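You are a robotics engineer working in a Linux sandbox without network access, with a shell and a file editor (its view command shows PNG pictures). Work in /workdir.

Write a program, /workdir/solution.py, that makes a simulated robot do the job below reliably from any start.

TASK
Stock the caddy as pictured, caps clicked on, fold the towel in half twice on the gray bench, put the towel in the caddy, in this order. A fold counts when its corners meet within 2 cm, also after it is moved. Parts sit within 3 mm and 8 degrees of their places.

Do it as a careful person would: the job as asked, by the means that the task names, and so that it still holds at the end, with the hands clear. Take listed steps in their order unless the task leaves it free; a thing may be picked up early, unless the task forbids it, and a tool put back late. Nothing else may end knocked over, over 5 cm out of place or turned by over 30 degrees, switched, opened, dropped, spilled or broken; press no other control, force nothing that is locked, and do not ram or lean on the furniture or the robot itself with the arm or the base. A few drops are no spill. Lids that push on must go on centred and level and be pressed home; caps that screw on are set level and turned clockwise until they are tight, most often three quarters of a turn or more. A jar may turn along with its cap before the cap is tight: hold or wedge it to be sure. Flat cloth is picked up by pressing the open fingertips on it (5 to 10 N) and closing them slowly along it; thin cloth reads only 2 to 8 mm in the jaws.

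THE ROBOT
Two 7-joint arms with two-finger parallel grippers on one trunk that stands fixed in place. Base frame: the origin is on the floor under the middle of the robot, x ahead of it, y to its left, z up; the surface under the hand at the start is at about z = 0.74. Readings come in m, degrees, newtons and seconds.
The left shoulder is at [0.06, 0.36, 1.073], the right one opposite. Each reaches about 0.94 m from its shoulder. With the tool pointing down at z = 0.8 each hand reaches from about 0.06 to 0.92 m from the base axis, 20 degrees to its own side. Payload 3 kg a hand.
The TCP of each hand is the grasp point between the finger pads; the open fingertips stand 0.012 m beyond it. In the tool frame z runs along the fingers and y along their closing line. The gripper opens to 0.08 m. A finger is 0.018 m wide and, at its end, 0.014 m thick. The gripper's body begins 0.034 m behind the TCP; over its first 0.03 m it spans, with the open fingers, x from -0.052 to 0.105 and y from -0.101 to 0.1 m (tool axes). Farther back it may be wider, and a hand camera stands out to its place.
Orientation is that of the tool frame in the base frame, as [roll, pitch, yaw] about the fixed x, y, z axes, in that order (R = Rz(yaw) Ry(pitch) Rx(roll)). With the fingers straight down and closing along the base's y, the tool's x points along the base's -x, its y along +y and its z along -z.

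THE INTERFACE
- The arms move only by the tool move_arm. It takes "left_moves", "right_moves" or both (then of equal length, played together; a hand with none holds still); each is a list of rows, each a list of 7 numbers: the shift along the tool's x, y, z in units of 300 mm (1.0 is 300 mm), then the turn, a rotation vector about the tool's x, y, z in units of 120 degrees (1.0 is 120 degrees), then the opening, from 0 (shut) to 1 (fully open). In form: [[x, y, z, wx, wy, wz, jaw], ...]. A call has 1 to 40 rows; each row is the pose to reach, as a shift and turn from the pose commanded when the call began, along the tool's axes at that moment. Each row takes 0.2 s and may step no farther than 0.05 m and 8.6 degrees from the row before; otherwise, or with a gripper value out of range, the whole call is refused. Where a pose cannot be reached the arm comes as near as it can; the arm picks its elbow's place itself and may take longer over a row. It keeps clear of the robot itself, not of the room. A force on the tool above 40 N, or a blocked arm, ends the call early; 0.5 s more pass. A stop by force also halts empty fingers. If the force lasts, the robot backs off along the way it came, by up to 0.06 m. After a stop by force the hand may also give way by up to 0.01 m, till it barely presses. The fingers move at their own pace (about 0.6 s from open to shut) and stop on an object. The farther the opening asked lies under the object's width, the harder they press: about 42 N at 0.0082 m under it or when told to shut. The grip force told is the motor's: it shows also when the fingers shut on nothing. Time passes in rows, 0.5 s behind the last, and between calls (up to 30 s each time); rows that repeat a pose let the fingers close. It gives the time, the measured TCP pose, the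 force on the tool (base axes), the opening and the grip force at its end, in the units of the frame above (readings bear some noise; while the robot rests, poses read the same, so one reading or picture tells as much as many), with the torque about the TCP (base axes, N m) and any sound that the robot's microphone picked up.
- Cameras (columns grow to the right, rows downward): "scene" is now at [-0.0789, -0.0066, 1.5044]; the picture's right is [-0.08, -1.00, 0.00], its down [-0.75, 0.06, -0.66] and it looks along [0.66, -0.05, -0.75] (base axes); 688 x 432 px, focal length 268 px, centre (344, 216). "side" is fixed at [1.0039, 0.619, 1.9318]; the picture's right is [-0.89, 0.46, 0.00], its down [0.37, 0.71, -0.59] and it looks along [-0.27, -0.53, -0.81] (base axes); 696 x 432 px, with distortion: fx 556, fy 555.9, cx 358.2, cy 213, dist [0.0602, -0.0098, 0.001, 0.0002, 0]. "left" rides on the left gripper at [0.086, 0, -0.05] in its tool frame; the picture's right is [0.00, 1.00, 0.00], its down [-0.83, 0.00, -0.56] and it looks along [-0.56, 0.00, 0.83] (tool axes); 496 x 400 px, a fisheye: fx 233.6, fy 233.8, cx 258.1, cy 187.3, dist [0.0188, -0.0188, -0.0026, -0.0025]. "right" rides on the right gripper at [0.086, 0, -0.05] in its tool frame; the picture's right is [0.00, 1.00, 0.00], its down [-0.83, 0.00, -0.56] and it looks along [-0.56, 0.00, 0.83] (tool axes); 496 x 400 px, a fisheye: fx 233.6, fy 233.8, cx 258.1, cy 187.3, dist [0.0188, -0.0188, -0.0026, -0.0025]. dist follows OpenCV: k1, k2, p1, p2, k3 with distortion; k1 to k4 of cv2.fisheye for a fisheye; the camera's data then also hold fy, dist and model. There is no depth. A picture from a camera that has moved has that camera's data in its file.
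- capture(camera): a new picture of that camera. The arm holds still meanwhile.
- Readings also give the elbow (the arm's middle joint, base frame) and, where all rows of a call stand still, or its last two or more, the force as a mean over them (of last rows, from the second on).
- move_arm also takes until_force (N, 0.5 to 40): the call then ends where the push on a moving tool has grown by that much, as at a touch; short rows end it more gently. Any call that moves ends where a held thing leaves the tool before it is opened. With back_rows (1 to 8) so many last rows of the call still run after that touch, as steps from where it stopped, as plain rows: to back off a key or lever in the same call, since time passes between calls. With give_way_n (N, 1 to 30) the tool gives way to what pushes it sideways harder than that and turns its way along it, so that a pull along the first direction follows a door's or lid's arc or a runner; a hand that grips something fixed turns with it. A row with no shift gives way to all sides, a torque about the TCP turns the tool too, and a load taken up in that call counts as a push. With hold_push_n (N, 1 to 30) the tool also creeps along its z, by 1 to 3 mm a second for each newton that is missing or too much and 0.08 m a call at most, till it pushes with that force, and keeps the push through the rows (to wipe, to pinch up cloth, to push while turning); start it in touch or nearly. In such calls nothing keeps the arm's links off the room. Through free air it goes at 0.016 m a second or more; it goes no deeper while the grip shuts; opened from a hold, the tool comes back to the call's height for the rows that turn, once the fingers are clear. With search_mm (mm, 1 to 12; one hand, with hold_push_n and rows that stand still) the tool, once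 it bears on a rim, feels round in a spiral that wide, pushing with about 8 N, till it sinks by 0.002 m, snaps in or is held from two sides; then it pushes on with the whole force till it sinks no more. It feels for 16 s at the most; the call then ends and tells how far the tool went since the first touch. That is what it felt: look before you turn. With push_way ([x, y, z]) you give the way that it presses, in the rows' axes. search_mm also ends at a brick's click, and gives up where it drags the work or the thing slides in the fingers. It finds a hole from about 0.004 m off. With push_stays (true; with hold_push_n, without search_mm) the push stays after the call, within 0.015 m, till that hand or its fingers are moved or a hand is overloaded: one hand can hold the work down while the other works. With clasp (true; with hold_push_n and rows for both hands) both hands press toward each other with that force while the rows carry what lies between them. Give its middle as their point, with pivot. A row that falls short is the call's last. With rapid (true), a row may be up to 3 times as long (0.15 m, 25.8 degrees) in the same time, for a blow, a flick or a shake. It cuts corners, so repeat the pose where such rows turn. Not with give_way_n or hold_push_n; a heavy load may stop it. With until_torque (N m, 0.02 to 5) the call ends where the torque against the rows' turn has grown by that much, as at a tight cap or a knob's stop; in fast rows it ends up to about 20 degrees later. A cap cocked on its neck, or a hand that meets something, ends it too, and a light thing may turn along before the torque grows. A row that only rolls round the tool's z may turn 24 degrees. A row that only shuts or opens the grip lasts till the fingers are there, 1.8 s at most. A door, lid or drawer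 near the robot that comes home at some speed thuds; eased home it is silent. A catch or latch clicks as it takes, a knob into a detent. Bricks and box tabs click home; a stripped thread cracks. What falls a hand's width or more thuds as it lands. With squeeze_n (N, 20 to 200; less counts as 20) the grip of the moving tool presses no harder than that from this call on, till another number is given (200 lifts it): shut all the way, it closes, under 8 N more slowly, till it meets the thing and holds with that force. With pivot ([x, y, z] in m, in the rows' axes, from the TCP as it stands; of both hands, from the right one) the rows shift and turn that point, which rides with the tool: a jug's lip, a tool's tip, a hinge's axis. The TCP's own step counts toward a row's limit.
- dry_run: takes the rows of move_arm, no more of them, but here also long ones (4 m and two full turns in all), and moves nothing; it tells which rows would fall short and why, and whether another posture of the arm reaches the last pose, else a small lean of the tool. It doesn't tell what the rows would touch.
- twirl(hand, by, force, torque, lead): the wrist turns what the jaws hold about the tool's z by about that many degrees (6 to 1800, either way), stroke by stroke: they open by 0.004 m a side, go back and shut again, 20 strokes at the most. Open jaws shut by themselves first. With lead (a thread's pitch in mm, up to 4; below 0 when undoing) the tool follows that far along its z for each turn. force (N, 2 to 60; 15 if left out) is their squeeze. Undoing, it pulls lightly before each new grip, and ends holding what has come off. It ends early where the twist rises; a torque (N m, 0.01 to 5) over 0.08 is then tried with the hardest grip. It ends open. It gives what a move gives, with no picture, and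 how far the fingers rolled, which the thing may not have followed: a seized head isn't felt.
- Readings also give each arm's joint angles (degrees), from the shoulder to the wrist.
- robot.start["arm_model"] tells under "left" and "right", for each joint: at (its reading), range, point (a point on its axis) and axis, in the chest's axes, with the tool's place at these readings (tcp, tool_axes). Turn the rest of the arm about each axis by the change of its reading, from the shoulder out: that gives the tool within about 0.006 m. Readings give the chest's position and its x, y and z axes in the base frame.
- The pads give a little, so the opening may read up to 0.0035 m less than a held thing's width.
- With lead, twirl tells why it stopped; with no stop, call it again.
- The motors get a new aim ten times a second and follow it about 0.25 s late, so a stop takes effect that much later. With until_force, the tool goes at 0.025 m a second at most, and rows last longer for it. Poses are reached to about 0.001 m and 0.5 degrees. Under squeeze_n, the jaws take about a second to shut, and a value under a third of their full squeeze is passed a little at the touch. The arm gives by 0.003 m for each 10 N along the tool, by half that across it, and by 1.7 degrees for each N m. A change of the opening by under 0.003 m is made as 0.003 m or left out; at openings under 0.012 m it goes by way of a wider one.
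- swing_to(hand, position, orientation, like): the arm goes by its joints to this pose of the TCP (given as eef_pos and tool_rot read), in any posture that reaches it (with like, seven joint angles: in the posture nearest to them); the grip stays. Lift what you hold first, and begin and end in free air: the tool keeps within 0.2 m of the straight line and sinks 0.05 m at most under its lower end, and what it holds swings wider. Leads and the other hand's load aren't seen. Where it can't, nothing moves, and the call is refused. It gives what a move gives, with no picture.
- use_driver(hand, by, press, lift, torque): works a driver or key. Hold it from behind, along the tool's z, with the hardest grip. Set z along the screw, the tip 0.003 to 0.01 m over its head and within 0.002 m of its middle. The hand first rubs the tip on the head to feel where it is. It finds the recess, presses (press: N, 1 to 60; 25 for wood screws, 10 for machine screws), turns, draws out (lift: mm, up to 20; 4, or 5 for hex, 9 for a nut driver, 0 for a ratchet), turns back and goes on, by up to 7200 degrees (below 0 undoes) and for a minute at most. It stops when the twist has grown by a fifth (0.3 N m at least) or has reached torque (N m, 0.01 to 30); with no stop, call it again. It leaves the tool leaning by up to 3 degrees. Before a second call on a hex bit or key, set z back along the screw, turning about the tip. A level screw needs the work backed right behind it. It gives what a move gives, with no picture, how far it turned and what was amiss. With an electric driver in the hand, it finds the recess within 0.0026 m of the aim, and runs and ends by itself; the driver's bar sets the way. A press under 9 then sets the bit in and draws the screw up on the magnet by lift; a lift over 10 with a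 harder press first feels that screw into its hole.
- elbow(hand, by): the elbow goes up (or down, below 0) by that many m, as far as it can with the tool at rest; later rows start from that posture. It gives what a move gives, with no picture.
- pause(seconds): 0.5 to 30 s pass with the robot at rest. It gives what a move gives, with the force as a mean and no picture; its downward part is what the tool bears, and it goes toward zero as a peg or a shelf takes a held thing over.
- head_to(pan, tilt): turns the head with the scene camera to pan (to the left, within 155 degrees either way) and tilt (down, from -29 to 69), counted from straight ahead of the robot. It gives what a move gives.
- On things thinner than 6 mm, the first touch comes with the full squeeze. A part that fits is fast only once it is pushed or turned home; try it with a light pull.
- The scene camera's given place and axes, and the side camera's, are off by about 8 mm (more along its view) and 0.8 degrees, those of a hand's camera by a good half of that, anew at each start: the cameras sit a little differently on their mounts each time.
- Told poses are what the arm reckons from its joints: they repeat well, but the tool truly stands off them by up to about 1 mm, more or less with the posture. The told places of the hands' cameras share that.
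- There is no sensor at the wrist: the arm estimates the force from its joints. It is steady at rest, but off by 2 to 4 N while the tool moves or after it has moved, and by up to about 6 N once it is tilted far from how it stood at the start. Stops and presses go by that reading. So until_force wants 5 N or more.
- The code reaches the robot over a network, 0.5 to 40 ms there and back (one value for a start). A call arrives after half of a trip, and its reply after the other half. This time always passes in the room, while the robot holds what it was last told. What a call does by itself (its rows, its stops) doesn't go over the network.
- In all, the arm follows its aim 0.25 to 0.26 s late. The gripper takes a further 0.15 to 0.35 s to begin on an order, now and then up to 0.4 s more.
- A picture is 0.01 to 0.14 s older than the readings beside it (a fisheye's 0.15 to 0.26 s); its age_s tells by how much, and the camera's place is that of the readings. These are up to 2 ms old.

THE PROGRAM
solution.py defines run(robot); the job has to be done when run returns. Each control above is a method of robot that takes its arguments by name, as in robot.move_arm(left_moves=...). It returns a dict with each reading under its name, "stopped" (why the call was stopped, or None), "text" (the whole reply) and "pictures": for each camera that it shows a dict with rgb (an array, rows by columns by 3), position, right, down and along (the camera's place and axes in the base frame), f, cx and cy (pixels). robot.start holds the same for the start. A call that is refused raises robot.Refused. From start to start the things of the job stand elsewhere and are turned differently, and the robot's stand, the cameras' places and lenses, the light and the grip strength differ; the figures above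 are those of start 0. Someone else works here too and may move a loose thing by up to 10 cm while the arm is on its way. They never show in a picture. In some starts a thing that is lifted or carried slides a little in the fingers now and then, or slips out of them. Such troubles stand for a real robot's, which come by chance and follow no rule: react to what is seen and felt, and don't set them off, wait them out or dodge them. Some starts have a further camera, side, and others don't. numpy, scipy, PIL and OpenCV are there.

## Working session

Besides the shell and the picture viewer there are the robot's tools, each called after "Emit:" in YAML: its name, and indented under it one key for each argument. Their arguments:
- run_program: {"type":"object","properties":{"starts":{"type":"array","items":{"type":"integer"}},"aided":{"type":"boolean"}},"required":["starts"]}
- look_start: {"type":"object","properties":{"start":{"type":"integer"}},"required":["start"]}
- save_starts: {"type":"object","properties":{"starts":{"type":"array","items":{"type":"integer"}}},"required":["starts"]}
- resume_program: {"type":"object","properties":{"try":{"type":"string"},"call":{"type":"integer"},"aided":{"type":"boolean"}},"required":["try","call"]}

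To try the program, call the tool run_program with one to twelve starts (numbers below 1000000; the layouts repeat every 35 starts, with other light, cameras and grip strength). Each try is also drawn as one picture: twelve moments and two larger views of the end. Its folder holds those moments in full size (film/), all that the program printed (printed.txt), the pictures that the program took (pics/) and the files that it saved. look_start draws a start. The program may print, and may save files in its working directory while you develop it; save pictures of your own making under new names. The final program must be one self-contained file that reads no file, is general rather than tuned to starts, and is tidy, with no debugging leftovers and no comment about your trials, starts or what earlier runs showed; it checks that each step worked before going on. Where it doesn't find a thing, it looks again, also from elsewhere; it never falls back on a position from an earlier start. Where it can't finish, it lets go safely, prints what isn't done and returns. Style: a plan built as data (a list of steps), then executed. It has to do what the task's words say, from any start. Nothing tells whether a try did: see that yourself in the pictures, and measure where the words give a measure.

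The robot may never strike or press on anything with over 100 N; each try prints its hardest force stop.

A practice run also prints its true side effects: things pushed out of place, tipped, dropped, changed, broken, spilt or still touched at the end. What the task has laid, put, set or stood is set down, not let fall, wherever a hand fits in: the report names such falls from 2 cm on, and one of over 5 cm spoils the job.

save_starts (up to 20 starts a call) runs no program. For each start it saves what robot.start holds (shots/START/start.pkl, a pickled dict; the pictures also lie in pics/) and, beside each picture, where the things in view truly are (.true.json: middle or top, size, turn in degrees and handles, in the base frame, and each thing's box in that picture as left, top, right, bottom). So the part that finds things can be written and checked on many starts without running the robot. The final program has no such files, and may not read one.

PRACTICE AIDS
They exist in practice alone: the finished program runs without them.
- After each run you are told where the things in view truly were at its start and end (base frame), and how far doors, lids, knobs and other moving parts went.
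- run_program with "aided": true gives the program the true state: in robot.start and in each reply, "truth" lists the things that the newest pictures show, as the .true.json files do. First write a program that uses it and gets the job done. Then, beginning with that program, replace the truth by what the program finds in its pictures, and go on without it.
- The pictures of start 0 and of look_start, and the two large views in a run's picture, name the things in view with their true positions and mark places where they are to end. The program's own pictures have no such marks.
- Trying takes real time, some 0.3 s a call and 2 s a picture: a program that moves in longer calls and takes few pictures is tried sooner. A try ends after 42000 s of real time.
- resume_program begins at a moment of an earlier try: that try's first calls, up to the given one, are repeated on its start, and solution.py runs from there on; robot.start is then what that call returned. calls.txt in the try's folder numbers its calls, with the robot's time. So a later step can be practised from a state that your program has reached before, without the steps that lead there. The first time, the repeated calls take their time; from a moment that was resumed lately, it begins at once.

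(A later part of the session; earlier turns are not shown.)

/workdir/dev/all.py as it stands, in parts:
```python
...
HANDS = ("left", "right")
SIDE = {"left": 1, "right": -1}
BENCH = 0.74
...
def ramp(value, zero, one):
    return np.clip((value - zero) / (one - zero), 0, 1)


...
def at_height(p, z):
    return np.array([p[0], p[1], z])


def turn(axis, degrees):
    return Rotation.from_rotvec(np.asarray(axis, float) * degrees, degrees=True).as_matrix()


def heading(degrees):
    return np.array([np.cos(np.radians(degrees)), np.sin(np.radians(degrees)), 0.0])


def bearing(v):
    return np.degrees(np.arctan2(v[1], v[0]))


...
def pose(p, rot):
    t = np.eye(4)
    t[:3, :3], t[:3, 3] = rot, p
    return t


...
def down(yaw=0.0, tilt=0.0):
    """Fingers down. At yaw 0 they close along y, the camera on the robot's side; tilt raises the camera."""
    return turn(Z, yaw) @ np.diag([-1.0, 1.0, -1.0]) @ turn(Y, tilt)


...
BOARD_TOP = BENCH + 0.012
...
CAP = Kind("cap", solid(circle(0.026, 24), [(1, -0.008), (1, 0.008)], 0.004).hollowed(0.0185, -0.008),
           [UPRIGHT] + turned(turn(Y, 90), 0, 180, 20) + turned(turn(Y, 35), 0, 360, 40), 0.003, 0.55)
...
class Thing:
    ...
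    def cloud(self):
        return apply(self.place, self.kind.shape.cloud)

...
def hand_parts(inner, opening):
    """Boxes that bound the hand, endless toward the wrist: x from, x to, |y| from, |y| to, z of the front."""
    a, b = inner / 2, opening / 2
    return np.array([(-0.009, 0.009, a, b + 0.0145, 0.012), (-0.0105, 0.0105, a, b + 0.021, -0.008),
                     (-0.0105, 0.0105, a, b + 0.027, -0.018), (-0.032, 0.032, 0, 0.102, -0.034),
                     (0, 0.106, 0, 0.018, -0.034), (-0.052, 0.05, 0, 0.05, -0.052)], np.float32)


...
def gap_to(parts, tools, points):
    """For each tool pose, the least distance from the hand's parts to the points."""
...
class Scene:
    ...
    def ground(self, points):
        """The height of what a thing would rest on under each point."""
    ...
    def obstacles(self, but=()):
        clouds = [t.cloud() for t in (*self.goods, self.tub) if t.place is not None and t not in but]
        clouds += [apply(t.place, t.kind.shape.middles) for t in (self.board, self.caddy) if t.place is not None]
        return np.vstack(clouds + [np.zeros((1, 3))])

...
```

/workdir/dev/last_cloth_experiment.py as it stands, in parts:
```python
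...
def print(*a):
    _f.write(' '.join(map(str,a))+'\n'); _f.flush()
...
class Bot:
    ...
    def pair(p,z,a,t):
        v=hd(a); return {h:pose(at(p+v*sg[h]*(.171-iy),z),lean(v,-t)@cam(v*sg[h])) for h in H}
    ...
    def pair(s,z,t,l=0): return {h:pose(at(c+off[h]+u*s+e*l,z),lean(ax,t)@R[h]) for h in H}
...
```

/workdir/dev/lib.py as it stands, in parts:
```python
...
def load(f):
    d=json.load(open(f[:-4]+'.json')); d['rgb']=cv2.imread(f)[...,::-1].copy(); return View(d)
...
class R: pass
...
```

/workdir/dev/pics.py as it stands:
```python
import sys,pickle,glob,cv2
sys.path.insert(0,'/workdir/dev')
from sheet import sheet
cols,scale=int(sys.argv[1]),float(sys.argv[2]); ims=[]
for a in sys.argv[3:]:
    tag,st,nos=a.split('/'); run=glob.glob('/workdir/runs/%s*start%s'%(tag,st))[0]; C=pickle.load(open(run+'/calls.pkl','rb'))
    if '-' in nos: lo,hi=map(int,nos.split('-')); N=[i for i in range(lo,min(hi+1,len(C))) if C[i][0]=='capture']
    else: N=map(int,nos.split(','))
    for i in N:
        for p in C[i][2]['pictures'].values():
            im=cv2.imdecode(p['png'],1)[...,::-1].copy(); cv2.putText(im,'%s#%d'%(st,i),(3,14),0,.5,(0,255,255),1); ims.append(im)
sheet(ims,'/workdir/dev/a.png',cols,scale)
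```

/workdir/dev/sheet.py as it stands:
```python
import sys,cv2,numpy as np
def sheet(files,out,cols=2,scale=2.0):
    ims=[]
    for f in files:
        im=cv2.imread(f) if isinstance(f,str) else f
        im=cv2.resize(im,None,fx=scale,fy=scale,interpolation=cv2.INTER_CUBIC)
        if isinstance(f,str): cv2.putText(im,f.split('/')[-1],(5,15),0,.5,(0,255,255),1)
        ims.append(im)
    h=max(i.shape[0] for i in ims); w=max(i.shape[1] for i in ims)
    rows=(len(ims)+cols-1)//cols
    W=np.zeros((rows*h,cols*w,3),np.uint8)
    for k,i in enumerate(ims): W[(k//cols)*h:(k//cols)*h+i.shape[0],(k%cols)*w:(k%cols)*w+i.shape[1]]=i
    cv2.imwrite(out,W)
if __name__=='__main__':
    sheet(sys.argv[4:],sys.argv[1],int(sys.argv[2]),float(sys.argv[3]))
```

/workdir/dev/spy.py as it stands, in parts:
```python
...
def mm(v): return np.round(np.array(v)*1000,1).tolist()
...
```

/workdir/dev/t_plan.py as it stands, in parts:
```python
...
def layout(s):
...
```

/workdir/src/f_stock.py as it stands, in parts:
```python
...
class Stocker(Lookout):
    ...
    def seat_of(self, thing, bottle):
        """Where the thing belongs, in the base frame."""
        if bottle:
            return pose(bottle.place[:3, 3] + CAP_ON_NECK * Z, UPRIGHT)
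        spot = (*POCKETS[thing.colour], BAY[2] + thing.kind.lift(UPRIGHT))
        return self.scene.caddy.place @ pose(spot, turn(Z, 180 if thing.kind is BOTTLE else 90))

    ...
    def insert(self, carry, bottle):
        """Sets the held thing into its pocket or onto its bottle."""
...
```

```bash
cd /workdir; for d in runs/033* runs/034* runs/035* runs/036* runs/037*; do echo -n "$(basename $d | sed s/_start/:/) "; grep -h "^P " $d/log.txt | cut -d' ' -f3- | cut -c1-40 | tr -d '\n'; grep "^R " $d/log.txt | sed -E 's/^R [0-9]+//; s/ (grip|slid).*//' | cut -c1-170; done; python dev/pics.py 3 0.8 037/231/27,33 037/91/27,33 036/126/27,33
```

```text
033:126 {'i0': 0.03, 'i1': 0.042, 'tilt': 35, 'z033:161 {'one': True, 'i0': 0.083, 'tilt': 40, '033:196 {'aL': 15}033:231 {'i0': 0.03, 'i1': 0.042}033:266 {'i0': 0.03, 'i1': 0.042, 'tilt': 35, 'z033:301 {'one': True, 'i0': 0.083, 'tilt': 40, '033:56 {'aL': 15}033:91 {'i0': 0.03, 'i1': 0.042}034:126 {'i0': 0.04, 'i1': 0.042, 'aL': 22, 'aR'034:161 {'i0': 0.037, 'i1': 0.038, 'aL': 20}034:196 {'i0': 0.04, 'i1': 0.042, 'aL': 22, 'aR'034:231 {'i0': 0.037, 'i1': 0.038, 'aL': 20}034:56 {'i0': 0.04, 'i1': 0.042, 'aL': 22, 'aR'034:91 {'i0': 0.037, 'i1': 0.038, 'aL': 20}035:126 {'i0': 0.02, 'i1': 0.05, 'aL': 18} {'rea w11.2,3.5 held[0:42,7 3:36,-2 2:-1,20 z14,49 M65] open[0:7,7 3:-18,1 2:-1,19 z17,3 M30] flap[0:5,8 3:-17,1 2:-1,20 z14,3 M26]
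035:161 {'i0': 0.02} {'reach': 0.046, 'w': 0.06} w4.0,3.4 held[0:47,5 3:42,-6 2:-5,3 z16,48 M67] open[0:10,13 3:-7,-1 2:-5,3 z13,3 M24] flap[0:9,12 3:-7,-1 2:-5,3 z13,3 M23]
035:196 {'i0': 0.027, 'aL': 18} {'reach': 0.025, w4.0,3.6 held[0:55,-1 3:42,-4 2:-9,3 z14,51 M71] open[0:-2,5 3:-10,-2 2:-8,4 z16,3 M17] flap[0:-4,4 3:-11,-2 2:-9,3 z13,5 M14]
035:231 {'i0': 0.02, 'i1': 0.05, 'aL': 18} {'rea w3.7,3.7 held[0:49,9 3:43,6 2:-6,5 z17,49 M68] open[0:3,7 3:-4,7 2:-6,5 z14,4 M16] flap[0:2,7 3:-4,7 2:-6,6 z13,4 M15]
035:266 {'i0': 0.02} {'reach': 0.026, 'w': 0.045 w2.9,2.7 held[0:40,-10 3:49,9 2:-14,1 z19,20 M66] open[0:-1,-7 3:-36,6 2:-15,1 z9,17 M40] flap[0:-13,-5 3:-36,5 2:-15,0 z9,19 M41]
035:301 {'i0': 0.027, 'aL': 18} {'reach': 0.046, w4.0,10.2 held[0:57,2 3:44,-5 2:-9,2 z9,24 M67] open[0:7,8 3:-1,-3 2:-9,3 z14,19 M21] flap[0:5,8 3:-8,0 2:-10,3 z12,15 M19]
035:336 {'i0': 0.02, 'i1': 0.05, 'aL': 18} {'rea w10.1,3.6 held[0:46,4 3:40,-2 2:-8,2 z16,47 M67] open[0:-1,4 3:-8,-2 2:-9,2 z13,4 M14] flap[0:-1,4 3:-8,-2 2:-9,2 z12,4 M13]
035:371 {'i0': 0.02} {'reach': 0.034, 'w': 0.049 w3.5,3.8 held[0:47,5 3:44,7 2:-9,4 z16,47 M71] open[0:1,5 3:-3,6 2:-9,4 z14,4 M16] flap[0:0,4 3:-4,5 2:-9,3 z11,4 M12]
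035:406 {'i0': 0.027, 'aL': 18} {'reach': 0.026, w4.3,3.6 held[0:53,-1 3:39,-6 2:-10,3 z16,50 M70] open[0:-4,5 3:-12,2 2:-10,3 z14,3 M15] flap[0:-4,6 3:-13,3 2:-9,3 z13,3 M15]
035:441 {'i0': 0.02, 'i1': 0.05, 'aL': 18} {'rea w3.5,3.7 held[0:50,9 3:45,8 2:-9,3 z17,48 M71] open[0:2,6 3:-5,8 2:-9,4 z12,3 M15] flap[0:3,7 3:-4,9 2:-9,4 z11,3 M15]
035:56 {'i0': 0.02} {'reach': 0.025, 'w': 0.04} w3.4,3.6 held[0:48,5 3:45,2 2:-8,2 z16,49 M72] open[0:4,6 3:-2,6 2:-9,3 z12,4 M17] flap[0:3,5 3:-2,6 2:-9,3 z12,5 M16]
035:91 {'i0': 0.027, 'aL': 18} {'reach': 0.034, w5.0,3.2 held[0:59,0 3:42,-4 2:-10,1 z19,49 M71] open[0:-1,1 3:-11,-4 2:-9,1 z14,4 M15] flap[0:-4,1 3:-11,-5 2:-9,0 z11,4 M13]
036:126 {'d': 0.02} w4.2,3.5 held[0:61,11 3:49,4 2:-9,3 z15,48 M74] open[0:10,11 3:-9,2 2:-9,3 z16,4 M24] flap[0:6,12 3:-9,2 2:-9,4 z13,4 M21]
036:161 {'closed': True, 'd': 0.018} w3.1,3.4 held[0:40,5 3:36,-9 2:-10,4 z16,50 M69] open[0:2,7 3:-10,5 2:-9,4 z14,6 M16] flap[0:1,7 3:-10,5 2:-9,4 z10,6 M13]
036:196 {} w3.3,4.0 held[0:47,4 3:45,5 2:-10,2 z17,47 M72] open[0:2,5 3:-3,6 2:-10,2 z13,5 M18] flap[0:0,5 3:-3,6 2:-10,2 z11,4 M15]
036:231 {'closed': True} w4.8,3.7 held[0:48,5 3:41,-7 2:-9,0 z18,51 M71] open[0:10,10 3:-8,-1 2:-9,0 z15,3 M26] flap[0:9,8 3:-9,-1 2:-9,-1 z13,3 M24]
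036:56 {} w11.1,3.6 held[0:53,7 3:42,1 2:-9,3 z15,48 M69] open[0:5,7 3:-4,3 2:-9,3 z13,5 M18] flap[0:4,8 3:-5,2 2:-9,3 z11,4 M16]
036:91 {'closed': True} w4.7,3.2 held[0:48,3 3:42,-7 2:-9,0 z17,49 M71] open[0:2,1 3:-8,-3 2:-9,0 z14,5 M17] flap[0:1,1 3:-8,-3 2:-10,1 z10,4 M13]
037:126 {'w': 0.07, 'd': 0.006} w10.5,3.5 held[0:47,4 3:42,2 2:-9,3 z17,49 M70] open[0:1,9 3:-8,5 2:-9,3 z16,3 M18] flap[0:-1,8 3:-9,5 2:-9,3 z13,3 M15]
037:161 {'dx': -0.03} w3.4,3.7 held[0:37,2 3:30,0 2:-9,4 z14,46 M59] open[0:3,6 3:-4,6 2:-8,5 z12,5 M15] flap[0:2,6 3:-4,6 2:-9,4 z10,5 M14]
037:196 {} w3.6,3.6 held[0:39,3 3:33,2 2:-9,3 z16,47 M62] open[0:1,4 3:-4,5 2:-9,3 z13,5 M15] flap[0:0,3 3:-4,5 2:-9,3 z11,5 M13]
037:231 {'closed': True, 'd': 0.008, 'w': 0.08,  w3.4,3.7 held[0:45,6 3:45,-4 2:-9,4 z17,50 M73] open[0:12,9 3:-10,5 2:-9,4 z13,10 M24] flap[0:10,9 3:-10,5 2:-10,4 z9,9 M22]
037:56 {} w7.1,3.6 held[0:59,11 3:51,7 2:-8,5 z16,48 M75] open[0:-5,8 3:-13,5 2:-8,5 z17,5 M19] flap[0:-8,7 3:-13,4 2:-8,5 z12,5 M16]
037:91 {'closed': True, 'd': 0.008, 'w': 0.08,  w3.4,3.8 held[0:53,9 3:45,5 2:-9,2 z14,48 M72] open[0:-3,4 3:-13,0 2:-9,2 z17,3 M18] flap[0:-5,5 3:-13,-2 2:-9,1 z12,3 M14]Traceback (most recent call last):
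  File "/workdir/dev/pics.py", line 6, in <module>
    tag,st,nos=a.split('/'); run=glob.glob('/workdir/runs/%s*start%s'%(tag,st))[0]; C=pickle.load(open(run+'/calls.pkl','rb'))
                                                                                                  ~~~~^^^^^^^^^^^^^^^^^^^^^^^
FileNotFoundError: [Errno 2] No such file or directory: '/workdir/runs/037_start231/calls.pkl'
```

View /workdir/dev/a.png

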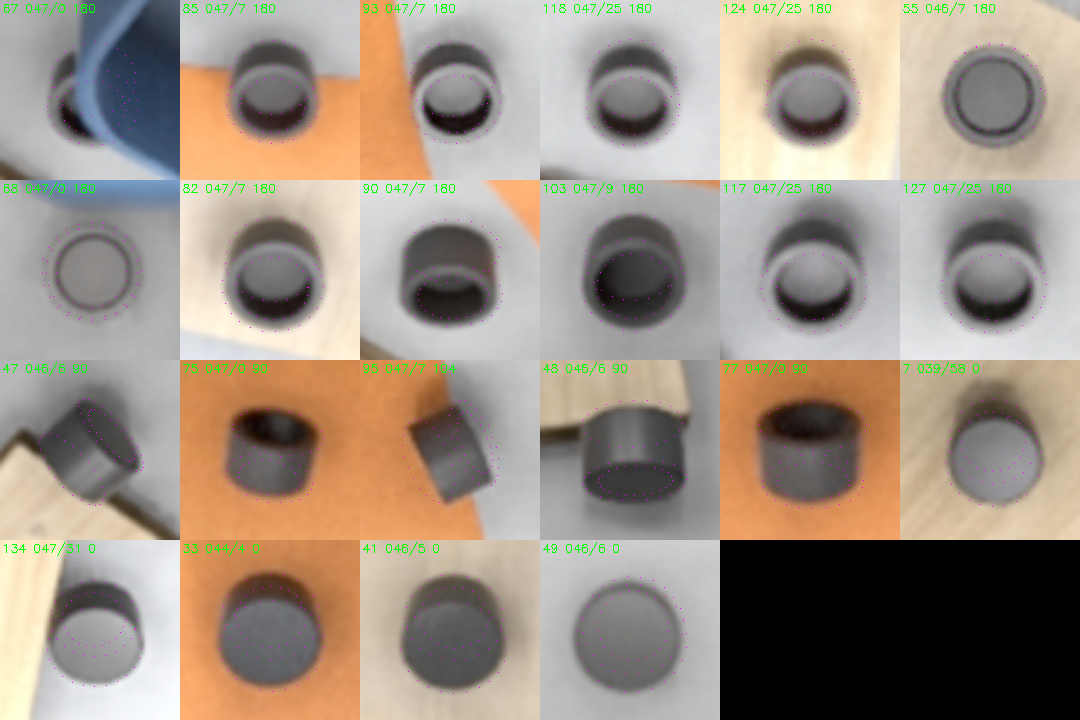

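```bash
cd /workdir; python - <<'E'
import cv2,glob,sys
sys.path.insert(0,'dev')
from sheet import sheet
ims=[]
for n in('027','033'):
  for r in('037_start231','037_start91','036_start126'):
    f=sorted(glob.glob('runs/%s/pics/*right.png'%r))[0 if n=='027' else 1]; ims.append(cv2.imread(f))
sheet(ims,'dev/a.png',3,1)
E
```

```text
(no output)
```

View /workdir/dev/a.png

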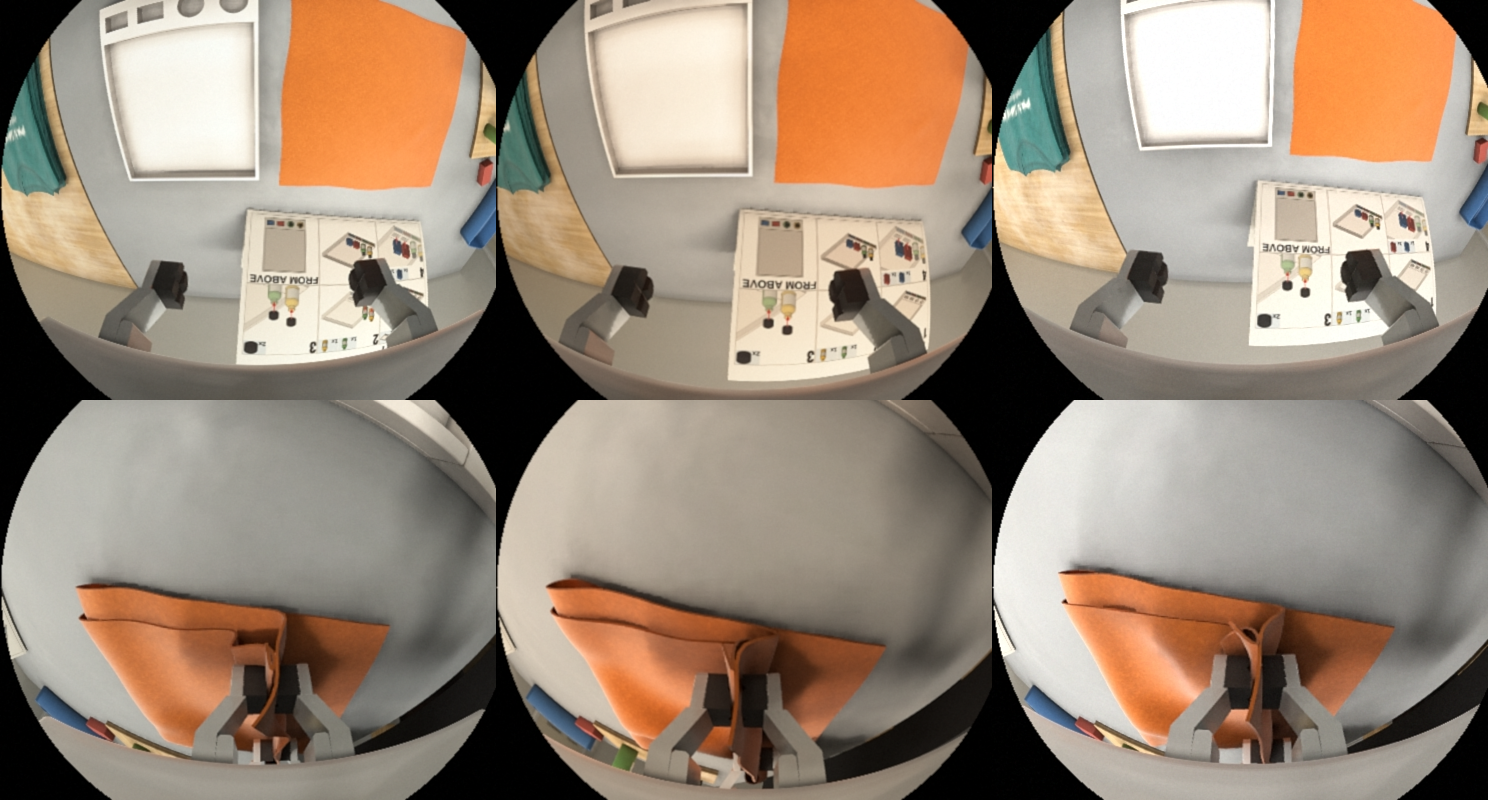

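```bash
cd /workdir; cat > dev/t_lay.py <<'E'
exec(open('/workdir/dev/t_plan.py').read())
import collections
D=collections.defaultdict(list)
for s in range(35):
    S=layout(s); lf=None
    for f in sorted(glob.glob(f'/workdir/shots/{s}/pics/*.true.json')):
        for t in json.load(open(f))['things']:
            if 'leaflet' in t['name']: lf=t
    D[tuple(S.middle[:2].round(2).tolist())].append('%d(%s b%d)'%(s,'%d,%d,%d'%(*((np.array(lf['centre'])-S.middle)[:2]*1000),lf['yaw']+90) if lf else '-',(S.board.cloud()[:,1].min()-S.middle[1])*1000))
    if lf: L=lf
for k in sorted(D): print(k,*D[k])
print(L)
E
python dev/t_lay.py
```

```text
(0.47, -0.27) 22(373,-6,8 b235)
(0.47, -0.22) 32(- b222)
(0.47, -0.17) 8(343,69,18 b229) 28(343,-80,-5 b237)
(0.47, -0.12) 13(324,-80,-3 b215) 18(366,-74,-7 b240)
(0.47, -0.07) 33(323,18,11 b237)
(0.52, -0.27) 12(- b246) 24(- b240)
(0.52, -0.22) 1(- b241) 6(- b241) 16(- b231) 31(- b241)
(0.52, -0.12) 17(362,59,9 b240)
(0.52, -0.07) 21(337,-34,-7 b231) 30(328,-88,19 b241)
(0.57, -0.27) 23(- b235) 25(327,-2,-16 b240)
(0.57, -0.22) 4(- b240) 19(- b183) 26(- b241) 27(- b232)
(0.57, -0.17) 2(- b240) 5(- b233) 9(- b240) 10(345,31,6 b232) 14(- b252)
(0.57, -0.07) 20(- b225)
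(0.62, -0.12) 7(- b233) 11(- b241) 15(- b251)
(0.67, -0.17) 3(- b241) 34(- b236)
(0.67, -0.12) 0(- b230)
(0.67, -0.07) 29(- b243)
{'name': 'care kit leaflet', 'centre': [0.79, -0.052, 0.873], 'size': [0.42, 0.193, 0.265], 'yaw': -79.0, 'tilt': 0, 'foot_top_z': [0.74, 1.005], 'box': [435, 83, 637, 278]}
```

```bash
cd /workdir; cat > src/g_cloth.py <<'E'


# ---------------------------------------------------------------- the towel

SHEET, STRIP, PACKET = (0.342, 0.342), (0.346, 0.166), (0.172, 0.168)
HOLD = 0.136
ONE_LAYER, TWO_LAYERS = 0.0012, 0.003


def over(point, z, camera, lean=(0, 0, 0)):
    """Fingers down over a point, the camera toward one side, the wrist leaning by lean (degrees, as a vector)."""
    return pose(at_height(point, z), turn(np.cross(Z, lean), 1) @ down(bearing(-camera)))


def right_of(way):
    return np.cross(way, Z)


def by_hand(pairs):
    return {hand: [pair[hand] for pair in pairs] for hand in HANDS}


def on_spine(middle, z, along, lean=0):
    """Both hands on the line of the first fold, the left one ahead, their wrists leaning to its left."""
    return {hand: over(middle + SIDE[hand] * HOLD * along, z, SIDE[hand] * along, -lean * right_of(along)) for hand in HANDS}


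def laying(middle, along, share):
    """The hands on their way as they draw the hanging towel out into a strip with that middle."""
    sunk = min(share / 0.81, 1)
    return on_spine(middle + (0.13 - 0.21 * share) * right_of(along), 0.925 - 0.15 * sunk, along, 20 - 5 * sunk)


def across_strip(edge, z, along, lean=0):
    """Both hands across the strip from a point of its open edge, their wrists leaning along it."""
    out = right_of(along)
    return {"right": over(edge - 0.024 * out, z, out, lean * along),
            "left": over(edge - 0.121 * out - 0.0075 * along, z, -out, lean * along - 18 * out)}


class Folder(Stocker):
    """Folds the towel and lays it in the caddy."""

    def strip_place(self):
        """Where the strip is best laid, and along which way, for both folds to be in reach and clear of everything."""
        scene = self.scene
        options = [(scene.middle + (x, y, 0), heading(angle)) for angle in range(0, 41, 5)
                   for x in np.arange(-0.03, 0.031, 0.01) for y in np.arange(-0.02, 0.081, 0.01)]
        points = scene.obstacles()
        points = points[points[:, 2] > BOARD_TOP + 0.002]
        feet = spatial.cKDTree(scene.obstacles()[:, :2])
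        pairs, costs = [], []
        for middle, along in options:
            out, edge = right_of(along), middle + 0.083 * right_of(along)
            pairs += [laying(middle, along, 0), laying(middle, along, 1.15), across_strip(edge + 0.152 * along, 0.754, along, 3)]
            pairs += [across_strip(edge - back * along, 0.764, along) for back in (0.12, 0.2)]
            swept = np.array([middle + a * along + b * out for a in (-0.175, 0.175) for b in (-0.085, 0.085, 0.15)])
            brink = swept[[0, 1], 0].min() - scene.middle[0] + 0.21
            costs.append(ramp(feet.query(swept[:, :2])[0].min(), 0.035, 0.01) + 2 * ramp(brink, 0.015, -0.005)
                         + 5 * (scene.ground(swept).max() > BENCH + 0.005) + abs(bearing(along) - 20) / 100)
        for hand, tools in by_hand(pairs).items():
            tools = np.array(tools)
            room = scene.room(hand, tools)[0].reshape(len(options), -1).min(1)
            gap = gap_to(hand_parts(0, 0.06), tools, points).reshape(len(options), -1).min(1)
            costs = costs + ramp(room, 15, 0) + np.maximum(-room, 0) / 5 + 10 * ramp(gap, 0.025, 0) ** 2
            self.dbg=getattr(self,'dbg',{}); self.dbg[hand]=(room,gap)
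        self.dbg['k']=np.argmin(costs); self.dbg['c']=np.min(costs)
        return options[np.argmin(costs)]
E
cat > dev/t_strip.py <<'E'
exec(open('/workdir/dev/t_plan.py').read())
def stocked(s):
    r=R(); r.start=pickle.load(open(f'/workdir/shots/{s}/start.pkl','rb')); j=Folder(r); S=j.scene=layout(s)
    for g in S.goods:
        if g.kind is not CAP: g.place=j.seat_of(g,None)
    S.goods[2].place=j.seat_of(S.goods[2],S.goods[0]); S.goods[3].place=j.seat_of(S.goods[3],S.goods[1]); return j
for s in(22,32,8,13,33,12,1,17,21,25,19,2,20,7,3,0,29):
    j=stocked(s); t=time.time(); m,u=j.strip_place(); k=j.dbg['k']
    print(s,j.scene.middle[:2].round(2),mm((m-j.scene.middle)[:2]),round(bearing(u)),'cost %.2f'%j.dbg['c'],[(h[0],round(j.dbg[h][0][k]),round(j.dbg[h][1][k]*1000)) for h in HANDS],'%.1fs'%(time.time()-t))
E
python dev/t_strip.py
```

```text
22 [ 0.47 -0.27] [0.0, 80.0] 20 cost 1.20 [('l', 20, 81), ('r', -1, 69)] 2.8s
32 [ 0.47 -0.22] [0.0, 30.0] 20 cost 1.20 [('l', 20, 146), ('r', -1, 25)] 3.1s
8 [ 0.47 -0.17] [0.0, 30.0] 20 cost 1.20 [('l', 29, 125), ('r', -1, 25)] 2.6s
13 [ 0.47 -0.12] [-20.0, 60.0] 0 cost 0.20 [('l', 15, 145), ('r', 26, 108)] 3.0s
33 [ 0.47 -0.07] [-20.0, 10.0] 0 cost 0.20 [('l', 15, 170), ('r', 26, 60)] 3.0s
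12 [ 0.52 -0.27] [-20.0, 50.0] 40 cost 2.03 [('l', 17, 100), ('r', 20, 31)] 3.0s
1 [ 0.52 -0.22] [-20.0, 80.0] 0 cost 0.89 [('l', 6, 117), ('r', 13, 126)] 3.0s
17 [ 0.52 -0.12] [-20.0, 10.0] 0 cost 0.20 [('l', 24, 170), ('r', 23, 60)] 2.8s
21 [ 0.52 -0.07] [-20.0, -20.0] 0 cost 0.20 [('l', 23, 159), ('r', 27, 34)] 2.7s
25 [ 0.57 -0.27] [-30.0, 60.0] 40 cost 6.62 [('l', -12, 100), ('r', 28, 34)] 2.9s
19 [ 0.57 -0.22] [-20.0, 50.0] 40 cost 2.44 [('l', 11, 129), ('r', 32, 31)] 2.9s
2 [ 0.57 -0.17] [0.0, 80.0] 25 cost 1.25 [('l', 16, 107), ('r', -1, 59)] 2.9s
20 [ 0.57 -0.07] [-20.0, 0.0] 0 cost 0.20 [('l', 18, 167), ('r', 30, 51)] 2.9s
7 [ 0.62 -0.12] [-20.0, 50.0] 40 cost 1.86 [('l', 24, 128), ('r', 22, 30)] 2.4s
3 [ 0.67 -0.17] [-30.0, 60.0] 40 cost 12.62 [('l', -35, 139), ('r', -2, 34)] 2.8s
0 [ 0.67 -0.12] [-30.0, 80.0] 0 cost 10.67 [('l', -42, 139), ('r', 20, 127)] 2.8s
29 [ 0.67 -0.07] [-30.0, 80.0] 0 cost 7.29 [('l', -18, 201), ('r', -3, 127)] 2.5s
```

```bash
cd /workdir; python - <<'E'
p='/workdir/src/g_cloth.py'; s=open(p).read()
s=s.replace("(0.13 - 0.21 * share) * right_of(along), 0.925 - 0.15 * sunk, along, 20 - 5 * sunk)","(0.11 - 0.19 * share) * right_of(along), 0.925 - 0.15 * sunk, along, 35 - 20 * sunk)")
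s=s.replace("for x in np.arange(-0.03, 0.031, 0.01) for y in np.arange(-0.02, 0.081, 0.01)]","for x in np.arange(-0.07, 0.001, 0.01) for y in np.arange(-0.02, 0.091, 0.01)]").replace("range(0, 41, 5)","range(0, 46, 5)")
s=s.replace("for b in (-0.085, 0.085, 0.15)])","for b in (-0.085, 0.085, 0.125)])")
s=s.replace("""brink = swept[[0, 1], 0].min() - scene.middle[0] + 0.21
""","""overhang = scene.middle[0] - 0.21 - swept[:2, 0]
""").replace("2 * ramp(brink, 0.015, -0.005)","ramp(overhang[0], 0, 0.04) + 5 * ramp(overhang[1], -0.02, 0)")
s=s.replace("self.dbg[hand]=(room,gap)","self.dbg[hand]=(scene.room(hand, tools)[0].reshape(len(options), -1),gap)")
open(p,'w').write(s)
E
sed -i 's/round(j.dbg\[h\]\[0\]\[k\])/j.dbg[h][0][k].round().astype(int).tolist()/' dev/t_strip.py; python dev/t_strip.py
```

```text
22 [ 0.47 -0.27] [-20.0, 50.0] 40 cost 0.85 [('l', [45, 37, 40, 45, 49], 121), ('r', [9, 8, 61, 29, 5], 31)] 5.8s
32 [ 0.47 -0.22] [-30.0, 50.0] 30 cost 1.16 [('l', [47, 38, 43, 35, 37], 144), ('r', [8, 27, 61, 26, 12], 22)] 5.6s
8 [ 0.47 -0.17] [-30.0, 80.0] 10 cost 0.28 [('l', [43, 39, 55, 23, 19], 92), ('r', [23, 52, 61, 29, 18], 102)] 5.8s
13 [ 0.47 -0.12] [-30.0, 30.0] 10 cost 0.28 [('l', [43, 39, 55, 23, 19], 159), ('r', [23, 52, 61, 29, 18], 58)] 5.7s
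33 [ 0.47 -0.07] [-30.0, -10.0] 10 cost 0.28 [('l', [42, 37, 54, 22, 18], 185), ('r', [26, 52, 60, 30, 18], 27)] 6.1s
12 [ 0.52 -0.27] [-20.0, 40.0] 40 cost 0.44 [('l', [44, 42, 47, 49, 46], 109), ('r', [26, 18, 57, 35, 23], 22)] 5.8s
1 [ 0.52 -0.22] [-30.0, 70.0] 10 cost 0.28 [('l', [43, 50, 46, 33, 28], 107), ('r', [19, 54, 58, 30, 18], 92)] 5.6s
17 [ 0.52 -0.12] [-30.0, 40.0] 10 cost 0.28 [('l', [44, 40, 52, 27, 21], 173), ('r', [40, 56, 55, 33, 28], 67)] 5.8s
21 [ 0.52 -0.07] [-20.0, 50.0] 40 cost 0.20 [('l', [44, 33, 38, 25, 28], 128), ('r', [50, 56, 44, 44, 28], 30)] 6.4s
25 [ 0.57 -0.27] [-40.0, 70.0] 20 cost 0.59 [('l', [21, 53, 41, 41, 39], 102), ('r', [27, 42, 53, 34, 16], 64)] 6.2s
19 [ 0.57 -0.22] [-30.0, 50.0] 10 cost 0.28 [('l', [16, 50, 38, 39, 34], 157), ('r', [37, 60, 52, 36, 29], 75)] 5.7s
2 [ 0.57 -0.17] [-30.0, 0.0] 10 cost 0.28 [('l', [16, 50, 38, 39, 34], 172), ('r', [37, 60, 52, 36, 29], 37)] 5.9s
20 [ 0.57 -0.07] [-30.0, -10.0] 10 cost 0.28 [('l', [44, 43, 46, 32, 25], 185), ('r', [54, 61, 48, 42, 30], 27)] 6.0s
7 [ 0.62 -0.12] [-30.0, 20.0] 10 cost 0.28 [('l', [18, 47, 36, 40, 32], 202), ('r', [65, 65, 41, 46, 34], 50)] 5.1s
3 [ 0.67 -0.17] [-60.0, 50.0] 25 cost 1.05 [('l', [16, 52, 39, 40, 37], 146), ('r', [66, 59, 33, 48, 40], 42)] 5.3s
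0 [ 0.67 -0.12] [-50.0, 40.0] 20 cost 0.84 [('l', [19, 50, 38, 39, 33], 146), ('r', [76, 65, 22, 50, 42], 45)] 6.0s
29 [ 0.67 -0.07] [-50.0, 10.0] 20 cost 0.84 [('l', [26, 51, 40, 38, 32], 183), ('r', [79, 67, 16, 51, 43], 26)] 5.5s
```

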